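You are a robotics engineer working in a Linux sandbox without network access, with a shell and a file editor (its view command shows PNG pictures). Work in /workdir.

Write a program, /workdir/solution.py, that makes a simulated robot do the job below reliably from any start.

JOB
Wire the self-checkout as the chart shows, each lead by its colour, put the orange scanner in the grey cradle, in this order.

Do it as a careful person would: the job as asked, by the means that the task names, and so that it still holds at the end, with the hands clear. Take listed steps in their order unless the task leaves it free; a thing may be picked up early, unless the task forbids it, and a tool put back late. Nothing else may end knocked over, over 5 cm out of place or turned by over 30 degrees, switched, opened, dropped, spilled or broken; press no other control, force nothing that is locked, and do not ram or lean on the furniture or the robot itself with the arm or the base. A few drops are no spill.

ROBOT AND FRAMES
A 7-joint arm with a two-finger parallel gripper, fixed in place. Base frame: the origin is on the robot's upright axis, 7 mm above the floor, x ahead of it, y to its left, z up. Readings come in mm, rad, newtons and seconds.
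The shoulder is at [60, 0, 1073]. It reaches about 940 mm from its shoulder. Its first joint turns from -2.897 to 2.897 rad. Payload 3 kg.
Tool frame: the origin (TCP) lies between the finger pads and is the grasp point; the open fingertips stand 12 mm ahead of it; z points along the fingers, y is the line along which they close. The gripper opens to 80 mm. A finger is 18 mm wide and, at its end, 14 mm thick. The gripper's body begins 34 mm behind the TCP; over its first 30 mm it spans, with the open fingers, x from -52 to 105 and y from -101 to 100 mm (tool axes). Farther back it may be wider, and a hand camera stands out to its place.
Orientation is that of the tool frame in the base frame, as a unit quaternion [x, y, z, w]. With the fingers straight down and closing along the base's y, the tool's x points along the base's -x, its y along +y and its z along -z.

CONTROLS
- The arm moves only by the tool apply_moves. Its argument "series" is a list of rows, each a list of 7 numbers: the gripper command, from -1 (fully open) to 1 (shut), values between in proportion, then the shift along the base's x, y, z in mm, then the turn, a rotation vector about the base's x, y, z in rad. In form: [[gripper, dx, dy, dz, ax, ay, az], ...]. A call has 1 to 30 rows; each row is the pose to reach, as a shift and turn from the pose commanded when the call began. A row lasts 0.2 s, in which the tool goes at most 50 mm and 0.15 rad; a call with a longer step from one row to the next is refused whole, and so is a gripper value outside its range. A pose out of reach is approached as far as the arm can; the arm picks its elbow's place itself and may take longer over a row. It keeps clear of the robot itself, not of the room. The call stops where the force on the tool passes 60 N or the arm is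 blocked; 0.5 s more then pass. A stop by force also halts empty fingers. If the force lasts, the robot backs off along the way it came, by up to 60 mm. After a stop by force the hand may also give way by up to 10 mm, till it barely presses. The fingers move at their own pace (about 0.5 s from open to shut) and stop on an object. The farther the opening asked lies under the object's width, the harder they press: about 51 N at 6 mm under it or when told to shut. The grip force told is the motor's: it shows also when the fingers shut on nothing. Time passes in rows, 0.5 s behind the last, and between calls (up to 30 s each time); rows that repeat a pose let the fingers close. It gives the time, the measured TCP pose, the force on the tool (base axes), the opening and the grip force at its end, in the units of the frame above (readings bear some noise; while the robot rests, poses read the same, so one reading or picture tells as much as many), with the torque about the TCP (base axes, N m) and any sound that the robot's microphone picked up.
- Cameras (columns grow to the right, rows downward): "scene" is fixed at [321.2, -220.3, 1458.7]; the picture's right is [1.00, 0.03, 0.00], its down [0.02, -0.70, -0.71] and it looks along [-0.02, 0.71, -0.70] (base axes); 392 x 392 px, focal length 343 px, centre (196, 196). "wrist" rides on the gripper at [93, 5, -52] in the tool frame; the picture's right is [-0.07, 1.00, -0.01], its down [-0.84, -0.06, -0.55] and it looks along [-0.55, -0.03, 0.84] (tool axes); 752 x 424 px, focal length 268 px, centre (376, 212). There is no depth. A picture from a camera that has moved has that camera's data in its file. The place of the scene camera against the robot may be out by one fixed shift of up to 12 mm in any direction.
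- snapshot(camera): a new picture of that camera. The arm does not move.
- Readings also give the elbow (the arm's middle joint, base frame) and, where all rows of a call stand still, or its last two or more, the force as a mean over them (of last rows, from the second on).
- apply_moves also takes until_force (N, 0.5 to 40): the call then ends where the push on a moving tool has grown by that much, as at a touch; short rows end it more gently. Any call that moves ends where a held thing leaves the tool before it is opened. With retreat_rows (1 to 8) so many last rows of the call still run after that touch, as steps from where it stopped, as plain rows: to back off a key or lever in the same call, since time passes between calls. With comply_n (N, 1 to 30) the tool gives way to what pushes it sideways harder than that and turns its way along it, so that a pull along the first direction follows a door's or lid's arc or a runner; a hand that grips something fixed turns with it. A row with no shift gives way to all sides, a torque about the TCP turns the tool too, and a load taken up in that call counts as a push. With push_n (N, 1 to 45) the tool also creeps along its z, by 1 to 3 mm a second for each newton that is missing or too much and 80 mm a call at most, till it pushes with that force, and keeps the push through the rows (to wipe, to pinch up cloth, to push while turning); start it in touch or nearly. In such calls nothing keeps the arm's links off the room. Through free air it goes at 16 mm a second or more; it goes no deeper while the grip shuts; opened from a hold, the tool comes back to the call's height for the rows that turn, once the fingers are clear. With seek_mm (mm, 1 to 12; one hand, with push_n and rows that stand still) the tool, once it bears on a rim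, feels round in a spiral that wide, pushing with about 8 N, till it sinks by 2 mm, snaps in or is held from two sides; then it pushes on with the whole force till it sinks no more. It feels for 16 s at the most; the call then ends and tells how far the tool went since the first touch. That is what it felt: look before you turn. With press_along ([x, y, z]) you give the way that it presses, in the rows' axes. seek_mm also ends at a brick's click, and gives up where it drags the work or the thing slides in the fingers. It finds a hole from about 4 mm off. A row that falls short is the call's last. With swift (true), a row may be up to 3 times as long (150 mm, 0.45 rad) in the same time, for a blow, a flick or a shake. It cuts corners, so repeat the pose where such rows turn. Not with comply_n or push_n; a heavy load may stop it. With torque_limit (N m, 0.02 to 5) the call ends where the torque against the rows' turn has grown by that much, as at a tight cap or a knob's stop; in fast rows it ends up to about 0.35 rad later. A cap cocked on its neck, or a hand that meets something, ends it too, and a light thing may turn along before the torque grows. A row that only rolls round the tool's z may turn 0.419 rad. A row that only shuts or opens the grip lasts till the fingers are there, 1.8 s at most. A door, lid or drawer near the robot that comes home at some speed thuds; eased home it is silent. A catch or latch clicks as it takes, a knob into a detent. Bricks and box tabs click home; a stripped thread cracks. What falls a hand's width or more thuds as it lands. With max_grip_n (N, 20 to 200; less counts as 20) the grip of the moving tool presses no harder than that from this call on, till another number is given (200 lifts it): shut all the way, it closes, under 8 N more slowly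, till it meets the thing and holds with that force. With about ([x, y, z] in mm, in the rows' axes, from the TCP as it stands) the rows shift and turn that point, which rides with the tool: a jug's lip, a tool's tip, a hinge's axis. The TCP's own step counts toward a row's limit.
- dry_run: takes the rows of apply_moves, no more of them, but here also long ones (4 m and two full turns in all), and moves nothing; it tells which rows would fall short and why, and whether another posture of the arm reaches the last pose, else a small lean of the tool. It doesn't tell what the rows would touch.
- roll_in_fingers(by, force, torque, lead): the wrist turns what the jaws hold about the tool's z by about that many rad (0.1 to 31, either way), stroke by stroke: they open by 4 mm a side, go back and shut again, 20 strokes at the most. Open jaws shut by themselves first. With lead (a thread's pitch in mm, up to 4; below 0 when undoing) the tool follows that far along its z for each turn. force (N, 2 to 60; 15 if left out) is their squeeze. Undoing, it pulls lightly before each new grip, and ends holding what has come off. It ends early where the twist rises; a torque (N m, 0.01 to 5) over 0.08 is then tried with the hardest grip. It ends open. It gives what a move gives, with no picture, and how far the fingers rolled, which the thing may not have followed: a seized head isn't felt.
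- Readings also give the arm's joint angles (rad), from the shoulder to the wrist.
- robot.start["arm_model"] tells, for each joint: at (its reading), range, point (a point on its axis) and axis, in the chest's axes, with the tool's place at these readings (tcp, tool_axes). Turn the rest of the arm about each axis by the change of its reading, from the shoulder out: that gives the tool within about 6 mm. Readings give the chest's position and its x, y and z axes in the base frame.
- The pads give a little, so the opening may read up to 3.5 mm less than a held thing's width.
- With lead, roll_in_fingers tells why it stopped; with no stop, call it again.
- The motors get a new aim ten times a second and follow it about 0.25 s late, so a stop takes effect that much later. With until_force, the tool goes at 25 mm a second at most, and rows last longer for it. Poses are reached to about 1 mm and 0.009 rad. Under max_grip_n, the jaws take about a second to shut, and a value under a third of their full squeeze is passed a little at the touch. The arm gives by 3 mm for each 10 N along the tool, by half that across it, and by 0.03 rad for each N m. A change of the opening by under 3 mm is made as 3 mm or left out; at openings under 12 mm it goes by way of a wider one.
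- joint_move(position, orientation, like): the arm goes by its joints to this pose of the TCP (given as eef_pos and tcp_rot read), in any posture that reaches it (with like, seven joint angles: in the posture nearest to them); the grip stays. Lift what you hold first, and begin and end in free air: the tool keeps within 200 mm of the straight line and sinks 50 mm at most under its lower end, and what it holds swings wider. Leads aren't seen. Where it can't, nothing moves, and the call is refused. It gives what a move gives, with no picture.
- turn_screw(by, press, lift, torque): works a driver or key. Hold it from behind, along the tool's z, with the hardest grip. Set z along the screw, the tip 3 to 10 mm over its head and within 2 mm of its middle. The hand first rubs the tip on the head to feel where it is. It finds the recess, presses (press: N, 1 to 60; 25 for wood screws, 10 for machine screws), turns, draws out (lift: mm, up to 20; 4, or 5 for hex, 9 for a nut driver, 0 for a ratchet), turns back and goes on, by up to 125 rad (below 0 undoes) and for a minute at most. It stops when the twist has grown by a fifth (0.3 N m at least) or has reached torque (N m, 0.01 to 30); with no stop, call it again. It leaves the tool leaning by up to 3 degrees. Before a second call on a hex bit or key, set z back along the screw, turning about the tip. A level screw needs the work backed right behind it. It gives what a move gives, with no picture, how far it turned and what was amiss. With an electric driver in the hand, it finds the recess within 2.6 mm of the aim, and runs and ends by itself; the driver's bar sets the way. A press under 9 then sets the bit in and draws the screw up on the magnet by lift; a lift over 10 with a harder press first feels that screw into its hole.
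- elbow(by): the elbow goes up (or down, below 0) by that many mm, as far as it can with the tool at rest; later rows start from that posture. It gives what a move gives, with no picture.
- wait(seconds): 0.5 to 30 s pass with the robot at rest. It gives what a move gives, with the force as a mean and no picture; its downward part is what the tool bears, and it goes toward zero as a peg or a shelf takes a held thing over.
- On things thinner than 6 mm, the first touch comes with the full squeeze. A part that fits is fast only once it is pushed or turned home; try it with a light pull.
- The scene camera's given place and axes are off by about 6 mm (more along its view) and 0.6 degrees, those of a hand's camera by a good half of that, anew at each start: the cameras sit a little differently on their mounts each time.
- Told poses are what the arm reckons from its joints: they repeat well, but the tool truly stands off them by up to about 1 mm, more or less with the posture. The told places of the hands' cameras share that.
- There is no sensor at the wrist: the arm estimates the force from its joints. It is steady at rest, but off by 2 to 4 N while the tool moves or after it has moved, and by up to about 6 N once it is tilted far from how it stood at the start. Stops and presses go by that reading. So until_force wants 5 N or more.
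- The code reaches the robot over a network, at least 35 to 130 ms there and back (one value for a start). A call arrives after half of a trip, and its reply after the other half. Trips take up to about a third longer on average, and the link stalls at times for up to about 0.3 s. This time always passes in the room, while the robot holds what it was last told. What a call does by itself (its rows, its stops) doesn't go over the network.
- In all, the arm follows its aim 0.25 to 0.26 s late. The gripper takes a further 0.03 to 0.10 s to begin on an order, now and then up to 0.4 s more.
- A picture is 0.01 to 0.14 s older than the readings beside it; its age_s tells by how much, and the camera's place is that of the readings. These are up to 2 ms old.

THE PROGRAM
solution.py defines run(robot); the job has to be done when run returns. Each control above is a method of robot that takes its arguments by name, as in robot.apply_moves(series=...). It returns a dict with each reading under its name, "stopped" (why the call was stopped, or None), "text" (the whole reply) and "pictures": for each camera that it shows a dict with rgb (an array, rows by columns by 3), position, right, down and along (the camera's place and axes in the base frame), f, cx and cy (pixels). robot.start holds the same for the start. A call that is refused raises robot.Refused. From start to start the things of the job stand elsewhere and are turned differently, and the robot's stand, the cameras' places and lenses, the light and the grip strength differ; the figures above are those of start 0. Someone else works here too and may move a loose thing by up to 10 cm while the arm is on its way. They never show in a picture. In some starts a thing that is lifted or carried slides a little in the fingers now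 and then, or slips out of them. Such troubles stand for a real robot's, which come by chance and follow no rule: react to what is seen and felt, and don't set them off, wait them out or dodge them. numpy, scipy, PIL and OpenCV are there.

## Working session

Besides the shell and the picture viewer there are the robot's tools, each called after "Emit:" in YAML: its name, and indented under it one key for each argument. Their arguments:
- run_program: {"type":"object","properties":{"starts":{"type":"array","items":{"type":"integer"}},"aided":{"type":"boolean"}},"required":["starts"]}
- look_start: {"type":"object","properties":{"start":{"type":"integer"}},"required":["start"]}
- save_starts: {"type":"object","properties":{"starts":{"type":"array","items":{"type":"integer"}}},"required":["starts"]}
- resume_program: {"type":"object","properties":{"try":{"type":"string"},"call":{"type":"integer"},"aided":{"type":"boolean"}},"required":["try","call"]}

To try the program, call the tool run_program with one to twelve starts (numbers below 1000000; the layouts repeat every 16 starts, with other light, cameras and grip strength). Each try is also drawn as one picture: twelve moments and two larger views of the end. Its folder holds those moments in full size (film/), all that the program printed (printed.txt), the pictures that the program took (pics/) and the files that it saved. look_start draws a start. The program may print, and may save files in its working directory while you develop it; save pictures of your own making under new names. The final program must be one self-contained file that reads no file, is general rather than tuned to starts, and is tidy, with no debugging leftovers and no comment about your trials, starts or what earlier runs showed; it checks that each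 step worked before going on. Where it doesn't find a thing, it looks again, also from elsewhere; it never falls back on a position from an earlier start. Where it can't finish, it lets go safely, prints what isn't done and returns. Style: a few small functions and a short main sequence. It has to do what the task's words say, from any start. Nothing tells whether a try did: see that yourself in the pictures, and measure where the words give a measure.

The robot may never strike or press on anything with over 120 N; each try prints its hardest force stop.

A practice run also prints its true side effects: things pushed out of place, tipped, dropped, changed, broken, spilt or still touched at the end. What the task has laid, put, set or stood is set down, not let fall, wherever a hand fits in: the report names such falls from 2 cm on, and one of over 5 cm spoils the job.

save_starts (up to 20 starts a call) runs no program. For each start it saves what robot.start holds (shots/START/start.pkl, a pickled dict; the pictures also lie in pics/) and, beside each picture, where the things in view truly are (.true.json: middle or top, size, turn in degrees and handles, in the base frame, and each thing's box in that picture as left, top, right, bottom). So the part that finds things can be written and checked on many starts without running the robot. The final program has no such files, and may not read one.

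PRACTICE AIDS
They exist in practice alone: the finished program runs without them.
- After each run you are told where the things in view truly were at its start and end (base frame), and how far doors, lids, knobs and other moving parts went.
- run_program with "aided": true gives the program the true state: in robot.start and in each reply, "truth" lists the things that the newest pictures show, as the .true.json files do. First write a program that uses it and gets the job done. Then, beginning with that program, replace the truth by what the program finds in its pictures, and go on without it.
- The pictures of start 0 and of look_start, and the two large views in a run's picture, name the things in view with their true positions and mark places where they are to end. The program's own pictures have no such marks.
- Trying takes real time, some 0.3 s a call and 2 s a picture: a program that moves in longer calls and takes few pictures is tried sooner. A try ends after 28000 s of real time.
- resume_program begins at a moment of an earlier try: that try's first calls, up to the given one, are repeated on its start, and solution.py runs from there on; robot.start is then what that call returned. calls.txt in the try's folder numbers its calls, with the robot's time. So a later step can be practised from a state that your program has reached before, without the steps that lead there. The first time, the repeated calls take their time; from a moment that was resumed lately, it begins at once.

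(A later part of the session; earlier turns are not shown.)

```bash
cd /workdir && cat src/e_bench.py src/f_plan.py
```

```text
# ---------------------------------------------------------------- the bench

# Room to keep out of, by the socket it is measured from: half width, front, back, height.
HOUSINGS = (("printer", 49, 0, 130, 84), ("printer", 45, 30, 125, 106), ("reader", 34, 0, 130, 56),
            ("port 3", 103, 0, 130, 64), ("port 3", 95, 8, 122, 68), ("port 3", 300, 160, 300, 280),
            ("card terminal", 34, 0, 115, 52), ("router", 55, 0, 85, 46), ("router", 43, 66, 80, 150))
CRADLE_FROM_READER = np.array([0, 65.5, 16])
HOVER = 100


class Bench:
    """What has been measured of the work place, and which sockets are filled."""

    def __init__(self, arm):
        find_bench(arm)
        self.arm, self.sockets, self.plugged = arm, dict(zip(SOCKETS, survey(arm))), {}
        self.housings = [(Pose([self.sockets[name][0], (front + back) / 2, 0]), np.array([half, (back - front) / 2, top]))
                         for name, half, front, back, top in HOUSINGS]
        self.look_down(0, -270, 330)
        picture, ys = arm.look(), np.arange(-30, -420, -2.0)
        top = picture.sample(picture.rgb, plane_grid(0, X, Y, np.arange(-320, 320, 2.0), ys))
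        self.palette = Palette(top[ys > -270])
        beyond = (abs(self.palette.tints(top)) > 0.2) | ~top.any(2)
        self.edge = ys[np.argmax((beyond.mean(1) > 0.6) | (ys == ys[-1]))]
        self.scene = Scene(self)
        self.feel_table()

    def feel_table(self):
        """Put the frame's origin at the height where the fingertips meet the table."""
        arm, spot = self.arm, self.scene.free_spot(LEADS[0], [0, -150], -90 * DEG)
        touch = Pose([*spot.p[:2], FINGERTIP], hand(-90 * DEG))
        arm.grip(0)
        arm.travel(touch.shifted(HOVER * Z))
        arm.go(touch.shifted(28 * Z))
        arm.move(touch.shifted(6 * Z), step=5, until_force=7) and arm.move(touch.shifted(-7 * Z), step=1, until_force=6)
        error = arm.pose.p[2] - FINGERTIP
        print("TABLE", error, "edge", self.edge, "hues", self.palette.hues / DEG % 360)  # DEV
        if abs(error) < 3:
            arm.frame = arm.frame.shifted(error * Z)
            arm.camera_fix = arm.camera_fix.shifted(-error * arm.mount.R[2])
        arm.go(touch.shifted(HOVER * Z))

    def look_down(self, x, y, height):
        """Bring the camera over that point, on the robot's side of the hand."""
        for tilt in (15, 22, 8, 0):
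            pose = self.arm.aimed(np.array([x, min(y, -120), height]), hand(-90 * DEG, tilt * DEG), 0)
            if self.arm.posture(pose) is not None:
                break
        self.arm.travel(pose)

    def view(self):
        return View(self.arm.look(), self.palette)

    def search(self, colour, count=1):
        """Look over the table, from one place after another, till so many loose things of a colour show."""
        best = None
        for x, y in ((0, -270), (-220, -250), (220, -250), (0, -170)):
            self.look_down(x, y, 330)
            scene = Scene(self)
            if best is None or len(scene.things[colour]) > len(best.things[colour]):
                self.scene = best = scene
            if len(best.things[colour]) >= count:
                break
        if not best.things[colour]:
            raise Trouble(f"nothing {colour} is seen on the table")
        return best.things[colour][:count]

    def seat(self, socket):
        """The pose of a plug that is home."""
        return Pose(self.sockets[socket] - HALF["red"][0] * Y, turn(90 * DEG * Z))

    def cradled(self):
        """The pose of the scanner in its cradle."""
        return Pose(self.sockets["reader"] + CRADLE_FROM_READER + HALF[SCANNER][2] * Z, turn(90 * DEG * Z))


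class Scene:
    """The loose things in a new picture."""

    def __init__(self, bench):
        self.bench, self.view = bench, bench.view()
        picture = self.view.picture
        filled = [picture.on_level(picture.pixels(bench.seat(socket).p), 6) for socket in bench.plugged]
        self.things = {colour: [thing for thing in self.view.find(colour, bench.edge)
                                if all(norm(thing.p - place) > 14 for place in filled)][:1 if colour == SCANNER else 2]
                       for colour in HUES}
        dev_scene(self)  # DEV

    def obstacles(self, but):
        """Boxes round all that the hand must not meet."""
        bodies = [(colour, thing) for colour in HUES for thing in self.things[colour] if thing is not but]
        bodies += [(colour, self.bench.seat(socket)) for socket, colour in self.bench.plugged.items()]
        return (self.bench.housings + [(pose, HALF[colour] - 1) for colour, pose in bodies]
                + [(pose, np.array([26, 4, 3])) for _, pose in bodies])

    def clutter(self, colour=None, thing=None):
        """A mask of all cables and things, but for the body of this one."""
        masks = dict(self.view.masks)
        if thing is not None:
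            corners = self.view.picture.pixels(thing(lattice(*np.outer(HALF[colour] + 1.5, (-1, 1)))))
            masks[colour] = cv2.fillConvexPoly(masks[colour].copy(), cv2.convexHull(np.int32(np.rint(corners))), 0)
        return np.float32(np.max(list(masks.values()), 0) > 0.6)

    def cover(self, mask, points):
        """How much of each set of points the mask covers; what is out of the picture counts half."""
        return self.view.picture.sample(mask, np.array(points, ndmin=3), 0.5).mean(1).squeeze()

    def free_spot(self, colour, wish, yaw, thing=None):
        """A pose on the table near the wish, with room round it for the fingers."""
        length, width, _ = HALF[colour] + 25
        patch = lattice(np.linspace(-length, length, 21), np.linspace(-width, width, 15), [6]) @ turn(yaw * Z).T
        places = lattice(np.arange(-460, 461, 15), np.arange(self.bench.edge + length + 20, -length - 60, 15), [0])
        cost = 2500 * self.cover(self.clutter(colour, thing), places[:, None] + patch) + norm(places[:, :2] - wish)
        return lying(colour, places[cost.argmin()], yaw)


def wiring_on_line(colours):
    """The wiring, if a line of colour names crosses each of the chart's wires at both its ends; else None."""
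    runs = [(colour, np.mean([at for at, _ in run])) for colour, run in groupby(enumerate(colours), lambda item: item[1])
            if colour]
    names, at = [colour for colour, _ in runs], np.array([at for _, at in runs])
    if len(runs) != 8 or not set(names[2:6]) == set(names[:2] + names[6:]) == set(LEADS):
        return None
    places = np.interp(at, at[[0, 1, 6, 7]], SOCKET_SPACING[[0, 1, 7, 8]])
    off = abs(places[:, None] - SOCKET_SPACING)
    return tuple(zip(np.take(SOCKETS, off.argmin(1)).tolist(), names)) if off.min(1).max() < 14 else None


def read_chart(bench):
    """The colour of the lead for each socket, as most lines across the chart tell it."""
    for x, tilt in ((0, 30), (60, 38), (-60, 38), (0, 45)):
        pose = bench.arm.aimed(np.array([x, 150, 110]), hand(-90 * DEG, -tilt * DEG), 330)
        if bench.arm.posture(pose) is None:
            continue
        bench.arm.travel(pose)
        view, votes = bench.view(), Counter()
        for yaw in np.arange(-16, 17, 4) * DEG:
            lines = plane_grid(200 * Y, turn(yaw * Z) @ X, Z, np.arange(-260.0, 260), np.arange(40, 200, 2.0))
            shown = np.array([cv2.blur(view.shows(colour, lines), (3, 1)) for colour in LEADS])
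            votes.update(map(wiring_on_line, np.where(shown.max(0) > 0.8, np.take(LEADS, shown.argmax(0)), "").tolist()))
        del votes[None]
        print("CHART", votes.most_common(2))  # DEV
        if votes.total() >= 3:
            return dict(votes.most_common(1)[0][0])
    raise Trouble("the chart could not be read")


# ---------------------------------------------------------------- where the hand fits

FINGERTIP = 12
FINGER = np.vstack([lattice((-9, 0, 9), np.linspace(inner, outer, 3), [z]) for z, inner, outer in
                    ((12, 0, 14), (7, 0, 14), (2, 0, 15), (-4, 0, 16), (-10, 0, 17), (-22, 10, 27), (-34, 20, 36))])
PALM = np.vstack([lattice(np.linspace(-31, 31, 9), np.linspace(-102, 102, 18), (-34, -50)),
                  lattice((-31, 31), np.linspace(-102, 102, 12), (-70, -95)),
                  lattice((-52, -42), (-30, 0, 30), (-40, -60, -90)),
                  lattice((50, 70, 90, 106), (-32, -10, 10, 32), (-42, -70))])

Hold = namedtuple("Hold", "tool opening entry")  # the tool's pose on the thing; it goes down by entry farther along


def fingers(opening):
    right = FINGER + opening / 2 * Y
    return np.vstack([right, right * [1, -1, 1]])


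def fits(poses, opening, boxes, margin=2):
    """Whether the hand keeps clear of the boxes in all these poses."""
    points = np.vstack([pose(np.vstack([fingers(opening), PALM])) for pose in poses])
    return all((abs(pose.inv()(points)) - half).max(1).min() > margin for pose, half in boxes)


def way_down(pose):
    return [pose.shifted(up * Z) for up in (0, 20, 45, 80)]


def finger_places(scene, colour, thing):
    """Yields cost, place along the thing, the tips' height, opening and entry, by the cables that lie there."""
    length, width, _ = HALF[colour]
    clutter = scene.clutter(colour, thing)
    others = np.float32(np.max([scene.view.masks[lead] for lead in LEADS if lead != colour], 0) > 0.6)

    @cache
    def beside(along, opening):
        ys = np.linspace(width + 2, opening / 2 + 15, 9)
        return scene.cover(clutter, thing(lattice(along + np.linspace(-11, 11, 12), np.r_[ys, -ys], [0])))

    @cache
    def across(rear, front):
        top = lattice(np.arange(rear, front, 2), np.linspace(3 - width, width - 3, 7), [HALF[colour][2]])
        return scene.cover(others, thing(top)) * (front - rear) / 22

    if colour == SCANNER:
        alongs, heights, slacks, entries = (-10, 0, -22), (12.5,), (8, 4), (0, -15, 15, -30, 30, -45, 45, -60, 70)
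    else:
        alongs, heights, slacks, entries = (-3, -8, 1), (1.2, 4.7), (6, 3), (0, -12, 12, -24, 24, 36)
    for along, height, slack, entry in product(alongs, heights, slacks, entries):
        opening, down = 2 * (width + slack), along + entry
        rear = min(-length, down - 11) if colour == SCANNER and entry <= 0 else down - 11
        front = max(length + TIP[colour], down + 11) if entry >= 0 else down + 11
        cost = (beside(down, opening) + 0.3 * beside(along, opening)) * (400 if height < 4 else 50) + 400 * across(rear, front)
        cost += 3 * alongs.index(along) + 12 * heights.index(height) + 4 * slacks.index(slack) + 5 * abs(entry) / length
        yield cost, along, height, opening, entry


def hand_turns(arm, colour, thing, goal):
    """Yields cost and the tool's axes on the thing, where the arm reaches it here and at the goal."""
    tilts = [(0, tilt) for tilt in (0, 10, 18, 28)] + [(180, -tilt) for tilt in (0, 10, 18) if colour != SCANNER]
    for side, tilt in tilts:
        tool = Pose(10 * Z - 4 * X, hand(side * DEG, tilt * DEG))
        ends = thing @ tool, goal @ tool
        swing, roll = abs(arm.swing(*ends)), max(abs(arm.bearing_and_roll(end)[1]) for end in ends)
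        if swing < 215 * DEG and roll < 158 * DEG and all(
                arm.posture(end.shifted(up * Z)) is not None for end in ends for up in (0, 85)):
            yield 0.4 * abs(abs(tilt) - 10) + swing / (8 * DEG), tool.R


def plan_hold(scene, colour, thing, goal, limit):
    """The best way to hold the thing so that it can be brought to the goal, or None."""
    boxes, (_, width, half_height) = scene.obstacles(thing), HALF[colour]
    places = [place for place in finger_places(scene, colour, thing) if place[0] < limit]
    options = product(hand_turns(scene.bench.arm, colour, thing, goal), places)
    for (_, R), (cost, along, height, opening, entry) in sorted(options, key=lambda pair: pair[0][0] + pair[1][0]):
        tool = Pose([along, 0, height - half_height - (FINGER @ R.T)[:, 2].min()], R)
        here = way_down(thing @ tool.shifted(entry * X)) + [thing @ tool, thing @ tool.shifted(way_out(colour, entry))]
        if fits(here, opening, boxes, 3) and fits([goal @ tool], 2 * width + 5, boxes, 1):
            print("HOLD", colour, round(cost), along, height, opening, entry, "side", round(R[0, 0]), "tilt", round(np.arccos(-R[2, 2]) / DEG))  # DEV
            return Hold(tool, opening, entry)
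    return None


def way_out(colour, entry):
    """The shift that draws a thing out from under the cables that the fingers have combed along it."""
    reach = HALF[colour][0] + 20 if entry < 0 or colour == SCANNER else 0
    return np.sign(entry) * reach * X + 3 * Z


def shoves(scene, colour, thing):
    """Yields cost, point of contact, outward normal there and the shift, for ways to push the thing into the open."""
    length, width, _ = HALF[colour]
    middle = 0 if colour == SCANNER else -8
    contacts = [(0.3 * abs(along - middle), [along, side * width, 0], side * Y)
                for side in (-1, 1) for along in (middle, -0.9 * length, -0.5 * length, 0.5 * length, 0.9 * length)]
    contacts += [(10, [end * (length + TIP[colour]), 0, 0], end * X) for end in ((1, -1) if colour == SCANNER else (1,))]
    clutter, boxes = scene.clutter(colour, thing), scene.obstacles(thing)
    body = thing(lattice(np.linspace(-length, length, 7), (3 - width, 0, width - 3), [0]))
    room = thing(lattice(np.linspace(-length, length + 15, 12), np.linspace(-width - 25, width + 25, 18), [0]))
    for (cost, contact, normal), veer, far in product(contacts, (0, -18, 18, -35, 35), (25, 45, 70, 100)):
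        shift = turn(veer * DEG * Z) @ thing.R @ -normal * far
        if normal[0] and veer and far > 1.6 * length:
            continue
        y = thing(contact)[1] + shift[1]
        swept = np.vstack([body + part * shift for part in (0.25, 0.5, 0.75, 1, 1.25)])
        cost += max(y + 115, scene.bench.edge + 70 - y, 0) + 200 * (y < scene.bench.edge + 25 and shift[1] < 0)
        cost += 0.1 * far + 0.2 * abs(veer) + 300 * scene.cover(clutter, room + shift)
        cost += 35 * sum((abs(pose.inv()(swept)) < half).all(1).any() for pose, half in boxes)
        yield cost, thing(contact), thing.R @ normal, shift


def plan_shove(scene, colour, thing, chance):
    """Where the shut fingers begin and end a push that frees the thing."""
    arm, boxes, top = scene.bench.arm, scene.obstacles(thing), 2 * HALF[colour][2]
    yaws = [heading(thing.R[:, 0]) + quarter * 90 * DEG for quarter in (1, 3, 0, 2)] + [90 * DEG, -90 * DEG]
    for cost, contact, normal, shift in sorted(shoves(scene, colour, thing), key=lambda way: way[0] + chance.uniform(0, 10)):
        for tilt, yaw in product((0, 15, 25, 35), yaws):
            R = hand(yaw, tilt * DEG)
            tips = fingers(0) @ R.T
            height = (8 if colour == SCANNER else 1.5) - tips[:, 2].min()
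            standoff = 2.5 - (tips[tips[:, 2] + height < top] @ normal).min()
            start = Pose([*(contact + standoff * normal)[:2], height], R)
            ends = start, start.shifted(shift)
            if (max(abs(arm.bearing_and_roll(end)[1]) for end in ends) < 158 * DEG and fits(way_down(start), 0, boxes)
                    and fits([start.shifted(part * shift) for part in (0.3, 0.6, 1)], 0, scene.bench.housings)
                    and all(arm.posture(end.shifted(up * Z)) is not None for end in ends for up in (0, 85))):
                print("SHOVE", colour, round(cost), thing.inv()(contact), shift, "yaw", round(yaw / DEG), "tilt", tilt)  # DEV
                return ends
    raise Trouble(f"there is no room for the hand at the {colour} thing")
```

```bash
cd /workdir && cat src/g_act.py src/dev_log.py; cat sm lg mk
```

```text
# ---------------------------------------------------------------- handling

def raised(pose, height=HOVER):
    return pose.shifted(max(height - pose.p[2], 0) * Z)


def shove(arm, start, end):
    arm.grip(0)
    arm.travel(raised(start))
    arm.go(start.shifted(26 * Z))
    if not arm.move(start, step=3, until_force=6):
        short = arm.pose.p[2] - start.p[2]
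        if short > 6:
            raise Trouble("the fingers came down on something")
        start, end = start.shifted((short + 1) * Z), end.shifted((short + 1) * Z)
    arm.move(start, end, step=5, until_force=12)
    arm.go(arm.pose.shifted((start.p - end.p) * 4 / norm(start.p - end.p)), raised(arm.pose), step=25)


def pick(bench, colour, thing, hold):
    """Take the thing, after a last look at it, and lift it."""
    arm = bench.arm
    arm.grip(hold.opening)
    arm.travel(raised(thing @ hold.tool))
    seen, score = bench.view().fit(colour, thing)
    dev_truth(arm, "hover", colour, seen, score)  # DEV
    if score < SURE or norm(seen.p - thing.p) > 6:
        raise Trouble(f"the {colour} thing has moved")
    grasp, entry = seen @ hold.tool, seen @ hold.tool.shifted(hold.entry * X)
    arm.go(entry.shifted(26 * Z))
    arm.go(entry, grasp, step=3, until_force=7)
    arm.grip(0)
    if not -3 < arm.width - 2 * HALF[colour][1] < 0.3:
        arm.grip(hold.opening)
        raise Trouble(f"the fingers did not shut on the {colour} thing alone")
    out = seen @ hold.tool.shifted(way_out(colour, hold.entry))
    arm.go(out, raised(out, 80), step=12)


def carry(arm, goal):
    """Bring what is held to the goal, turning it well in front of the devices."""
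    start = arm.pose
    first, last = (pose.p + min(-85 - pose.p[1], 0) * Y for pose in (start, goal))
    swing = arm.swing(start, goal)
    tilt = rotvec((turn(swing * Z) @ start.R).T @ goal.R)
    path = [Pose(first + part * (last - first), turn(part * swing * Z) @ start.R @ turn(part * tilt)) for part in (0, 0.5, 1)]
    if not arm.move(*path, goal, step=20):
        if "reach" not in (arm.reading["stopped"] or arm.reading["text"]):
            raise Trouble(f"the carrying was stopped ({arm.reading['stopped']})")
        arm.travel(goal)
    if arm.width < 8:
        raise Trouble("the thing has slipped out")


def set_down(arm, place):
    """Lower what is held till it stands, and let it go; the tool should then be at the place."""
    arm.go(place.shifted(16 * Z), step=20)
    arm.move(place.shifted(-6 * Z), step=2, until_force=6)
    print("SETDOWN", arm.pose.p - place.p)  # DEV
    arm.grip(arm.width + 10)
    arm.go(raised(arm.pose.shifted(40 * Z)), step=25)


def recover(bench, colour):
    """After trouble: put down what is still held and lift the hand."""
    arm = bench.arm
    arm.move(raised(arm.pose), step=20)
    if arm.opening == 0 and arm.width > 8:
        spot = bench.scene.free_spot(colour, arm.pose.p[:2], heading(arm.pose.R[:, 0]))
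        place = Pose([*spot.p[:2], FINGERTIP + HALF[colour][2]], arm.pose.R)
        arm.move(raised(place, arm.pose.p[2]), place.shifted(30 * Z), step=20)
        arm.move(place.shifted(-8 * Z), step=2.5, until_force=6)
        arm.grip(arm.width + 10)
        arm.move(raised(arm.pose), step=25)


def take(bench, colour, thing, goal, failures):
    """Pick the thing up so that it can go to the goal and return the hold.

    Where it lies too awkwardly for that, only bring it to a better place, and return None."""
    arm = bench.arm
    bench.look_down(thing.p[0], thing.p[1] - 25, 210)
    scene = Scene(bench)
    near = [other for other in scene.things[colour] if norm(other.p - thing.p) < 25]
    if not near:
        raise Trouble(f"the {colour} thing has moved")
    thing = min(near, key=lambda other: norm(other.p - thing.p))
    if colour == SCANNER and abs(arm.bearing_and_roll(thing @ Pose(R=hand(0)))[1] + 65 * DEG) > 90 * DEG:
        thing.R = thing.R @ turn(np.pi * Z)
    limit = (45, 45, 0, 120)[failures % 4]
    hold = plan_hold(scene, colour, thing, goal, limit)
    if hold:
        pick(bench, colour, thing, hold)
        return hold
    spot = bench.scene.free_spot(colour, [0.7 * goal.p[0], -140], 80 * DEG, thing)
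    hold = plan_hold(scene, colour, thing, spot, limit)
    if hold:
        print("STAGE", spot.p)  # DEV
        pick(bench, colour, thing, hold)
        carry(arm, raised(spot @ hold.tool, 80))
        set_down(arm, spot @ hold.tool)
    else:
        shove(arm, *plan_shove(scene, colour, thing, np.random.default_rng(failures)))
    return None


def held_now(bench, colour, hold):
    """The tool's pose on the thing as the camera now sees it; it may have slid in the fingers."""
    arm = bench.arm
    expected = arm.pose @ hold.tool.inv()
    view = bench.view()
    seen, score = view.fit(colour, expected, (2, 0.7, 0, 0, 0, 0.01))
    dev_truth(arm, "expected", colour, expected, 0)  # DEV
    dev_truth(arm, "along", colour, seen, score)  # DEV
    slid, better = view.fit(colour, seen, (3, 0.3, 3, 0, 0.1, 0))
    dev_truth(arm, "slid", colour, slid, better)  # DEV
    dev_keep(arm, view, colour, expected)  # DEV
    if better < SURE:
        raise Trouble(f"the {colour} thing sits badly in the fingers")
    return Pose(expected(expected.inv()(seen.p) * X), expected.R).inv() @ arm.pose


# ---------------------------------------------------------------- the job

def push_home(arm, colour, home):
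    """Push the held plug in, feeling for the socket if it meets the rim; tells whether it snapped."""
    snaps = arm.snaps
    arm.move(arm.pose.shifted((home.p[1] - arm.pose.p[1]) * Y) if False else home, step=1.5, until_force=9)
    if home.p[1] - arm.pose.p[1] > TIP[colour] - 3:
        arm.move(arm.pose, rest=3, push_n=12, seek_mm=4, press_along=(arm.frame.R @ Y).tolist())
        home = Pose(arm.pose.p + (home.p[1] - arm.pose.p[1]) * Y, home.R)
    for force in (25, 45):
        if arm.snaps == snaps and home.p[1] - arm.pose.p[1] < TIP[colour] - 2:
            arm.move(home.shifted(0.2 * force * Y), step=1.5, until_force=min(force, 40))
    print("PUSH", arm.pose.p - home.p, arm.snaps - snaps)  # DEV
    arm.move(Pose(arm.pose.p, home.R))
    return arm.snaps > snaps


def plug_in(bench, colour, hold, socket):
    arm, seat = bench.arm, bench.seat(socket)
    carry(arm, raised(seat @ hold.tool, 80).shifted(-65 * Y))
    home = seat @ held_now(bench, colour, hold)
    ready = home.shifted(-(TIP[colour] + 3) * Y)
    arm.go(raised(ready, 70).shifted(-4 * Y), ready.shifted(14 * Z - 2 * Y), step=20)
    arm.go(ready, step=4, until_force=8)
    loose = 2 * HALF[colour][1] + 5
    for regrip in (True, True, False):
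        if push_home(arm, colour, home):
            bench.plugged[socket] = colour
            arm.grip(loose)
            arm.go(arm.pose.shifted(25 * Z), raised(arm.pose).shifted(-25 * Y), step=20)
            dev_truth(arm, "seated", colour, seat, bench.view() and 0)  # DEV
            return
        if not regrip or home.p[1] - arm.pose.p[1] > TIP[colour] / 2:
            break
        arm.grip(loose)
        arm.move(home.shifted((arm.pose.p[1] - home.p[1] - 1) * Y))
        arm.grip(0)
    arm.move(arm.pose.shifted(-30 * Y), step=5)
    raise Trouble(f"the {colour} plug did not snap into the {socket}")


def next_plug(bench, plugs, sockets):
    """The plug that is least safe where it lies, and the socket that keeps its lead from crossing itself."""
    plug = min(plugs, key=lambda plug: min(plug.p[1] - bench.edge, 20 - plug.p[1]))
    left = sum(other.R[:, 1] for other in plugs)
    is_left = (plug.p - np.mean([other.p for other in plugs], 0)) @ left > 0
    return plug, sockets[0 if is_left else -1]


def wire_step(bench, colour, sockets, failures):
    """One more step with a lead; tells whether both its plugs are in."""
    empty = [socket for socket in sockets if socket not in bench.plugged]
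    if empty:
        plug, socket = next_plug(bench, bench.search(colour, len(empty)), empty)
        print("NEXT", colour, plug.p, round(heading(plug.R[:, 0]) / DEG), socket, "t", bench.arm.reading["t"])  # DEV
        if not clear_scanner(bench, failures):
            hold = take(bench, colour, plug, bench.seat(socket), failures)
            if hold:
                plug_in(bench, colour, hold, socket)
    return all(socket in bench.plugged for socket in sockets)


def clear_scanner(bench, failures):
    """If the scanner lies right before the devices, move it off; tells whether it did."""
    for scanner in bench.scene.things[SCANNER]:
        if scanner(lattice(*np.outer(HALF[SCANNER], (-1, 1))))[:, 1].max() > -60:
            spot = bench.scene.free_spot(SCANNER, [0, bench.edge], 0, scanner)
            hold = take(bench, SCANNER, scanner, spot, failures)
            if hold:
                carry(bench.arm, raised(spot @ hold.tool, 80))
                set_down(bench.arm, spot @ hold.tool)
            return True
    return False


def scanner_is_cradled(bench):
    goal = bench.cradled()
    bench.arm.travel(bench.arm.aimed(goal.p, hand(90 * DEG, 28 * DEG), 200))
    seen, score = bench.view().fit(SCANNER, goal)
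    dev_truth(bench.arm, "cradled", SCANNER, seen, score)  # DEV
    print("CRADLE", seen.p - goal.p, score)  # DEV
    return score > SURE and norm(seen.p - goal.p) < 6


def scanner_step(bench, failures):
    """One more step with the scanner; tells whether it lies in the cradle."""
    arm, goal = bench.arm, bench.cradled()
    hold = take(bench, SCANNER, bench.search(SCANNER)[0], goal, failures)
    if not hold:
        return False
    carry(arm, (goal @ hold.tool).shifted(30 * Z - 150 * Y))
    place = goal @ held_now(bench, SCANNER, hold)
    arm.go(place.shifted(30 * Z), step=20)
    set_down(arm, place)
    return scanner_is_cradled(bench)


def persist(bench, colour, step):
    """Repeat a step till it reports that all is done, recovering from troubles."""
    failures = 0
    for _ in range(14):
        try:
            if step(failures):
                return True
        except Trouble as trouble:
            print("Trying again:", trouble)
            failures += 1
            recover(bench, colour)
    return False


def check_plugs(bench):
    """Look at the filled sockets, and strike out those whose plug is not home."""
    for x in (-270, 0, 270):
        bench.look_down(x, -120, 200)
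        view = bench.view()
        for socket, colour in list(bench.plugged.items()):
            seat = bench.seat(socket)
            if abs(seat.p[0] - x) < 135:
                seen, score = view.fit(colour, seat, (3, 1, 0, 0, 0, 0.03))
                dev_truth(bench.arm, "check " + socket + str((seen.p - seat.p).round(1)), colour, seat, score)  # DEV
                if score < 0.3:
                    del bench.plugged[socket]


def run(robot):
    robot = Logged(robot)  # DEV
    arm = Arm(robot)
    robot.arm = arm  # DEV
    bench = Bench(arm)
    arm.grip(80)
    wiring = read_chart(bench)
    for _ in range(2):
        for colour in LEADS:
            sockets = [socket for socket in wiring if wiring[socket] == colour]
            persist(bench, colour, partial(wire_step, bench, colour, sockets))
        check_plugs(bench)
        if bench.plugged == wiring:
            break
    done = persist(bench, SCANNER, partial(scanner_step, bench))
    bench.look_down(0, -270, 330)
    dev_end(bench, wiring, done)  # DEV
import time, pickle
np.set_printoptions(precision=2, suppress=True, linewidth=160)
import builtins
_log=open('log.txt','w',buffering=1)
def print(*a,**k): builtins.print(*a,file=_log,**k)
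class Logged:
    def __init__(s, robot):
        s.r=robot; s.start=robot.start; s.Refused=robot.Refused; s.n=0; s.truth=robot.start.get('truth'); s.quiet=False
    def __getattr__(s, name):
        def call(**kw):
            t0=time.time()
            try: r=getattr(s.r,name)(**kw)
            except s.r.Refused as e:
                print('   REFUSED',name,e,kw if name!='apply_moves' else ''); raise
            s.n+=1
            if r.get('truth'): s.truth=r['truth']
            if name in('snapshot',): print(f'   #{s.n} snap {kw["camera"]} {r.get("taken")}')
            elif name=='dry_run': print(r['text'])
            else:
                known=('t:','eef_pos','tcp_rot','force:','ft_torque','grip_','joint','elbow','chest','mean force')
                extra=[l for l in r['text'].split('\n') if not l.startswith(known)]
                print(f'   #{s.n} {name[:5]} t={r["t"]} ({time.time()-t0:.1f}) p={np.round(s.arm.frame.inv()(r["eef_pos"]),1).tolist()} F={np.round(r["force"]@s.arm.frame.R,1).tolist()} w={r["grip_width"]}/{r["grip_force"]}',{k:v for k,v in kw.items() if k not in("series","position","orientation","like","press_along")},len(kw.get('series',[])),*extra)
            return r
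        return call
def dev_true(arm,colour):
    out=[]
    for t in arm.robot.truth or []:
        if t['name'] in (colour+' plug',colour+' scanner'):
            y=(t['yaw']+90)*DEG-heading(arm.frame.R[:,0]); R=turn(y*Z)
            out.append((Pose(arm.frame.inv()(t['centre'])+{'blue':-1.5,'orange':0}.get(colour,.5)*R[:,0],R),t))
    return out
def dev_truth(arm,tag,colour,pose,score):
    T=dev_true(arm,colour); s=f'  ~{tag} {colour} at {pose.p.round(1).tolist()} pitch {np.arcsin(pose.R[2,0])/DEG:.1f} score {score:.2f}'
    if T:
        p,t=min(T,key=lambda a:norm(a[0].p-pose.p)); s+=f" true-off {pose.inv()(p.p).round(1).tolist()} dyaw {wrap(heading(p.R[:,0])-heading(pose.R[:,0]))/DEG:.0f} tilt {t['tilt']} h {t['foot_top_z'][1]-t['foot_top_z'][0]:.0f}"
    print(s)
def dev_scene(scene):
    print('  scene',*[f"{c[0]}({t.p[0]:.0f},{t.p[1]:.0f},{heading(t.R[:,0])/DEG:.0f}/{t.score*100:.0f})" for c in HUES for t in scene.things[c]])
_kept=[]
def dev_keep(arm,view,colour,expected):
    p=view.picture; _kept.append((colour,dict(rgb=p.rgb,f=p.f,cx=p.centre[0]+.5,cy=p.centre[1]+.5),p.pose.p,p.pose.R,arm.pose.p,arm.pose.R,expected.p,expected.R,np.uint8(view.masks[colour]*255),[(a.p,a.R,t) for a,t in dev_true(arm,colour)]))
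def dev_end(bench,wiring,done):
    arm=bench.arm; Scene(bench); pickle.dump(_kept,open('held.pkl','wb'))
    pickle.dump((arm.frame.p,arm.frame.R,arm.camera_fix.p,arm.camera_fix.R,bench.sockets,bench.palette.table,bench.palette.hues,bench.edge),open('cal.pkl','wb'))
    for k,c in wiring.items(): dev_truth(arm,'END '+k,c,bench.seat(k),0)
    dev_truth(arm,'END cradle',SCANNER,bench.cradled(),0)
    print('RESULT',len(bench.plugged),done); builtins.print('RESULT',len(bench.plugged),done)
#!/bin/bash
# compact story of a run
grep -E "^(TABLE|NEXT|HOLD|SHOVE|STAGE|PUSH|Trying|CRADLE|RESULT|SETDOWN|DRAG|Not done)|REFUSED|passed its limit" $1/log.txt | sed -E 's/Trying again: /!/; s/([0-9])\.[0-9]+ +(-?[0-9]+)\.[0-9]* +[0-9]+\. *\]/\1 \2]/; s/ +/ /g; s/\[ /[/; s/the force on the tool//' | cut -c1-${2:-110}
#!/bin/bash
grep -vE "snap (wrist|scene)" | sed -E 's/stops so far: [0-9]+, the hardest at [0-9]+ N//; s/; the commanded pose.*//; s/ \([0-9.]+\) / /; s/ \{\} / /; s/, / /g; s/the force on the tool//; s/\(the readings.*//'
#!/bin/bash
cd /workdir; cat src/a_base.py src/b_arm.py src/c_survey.py src/d_see.py src/e_bench.py src/f_plan.py src/g_act.py src/dev_log.py > solution.py; cp solution.py lib.py; sed -i "s/^_log=open.*/import sys; _log=sys.stdout/" lib.py; python3 -c "import lib"
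```

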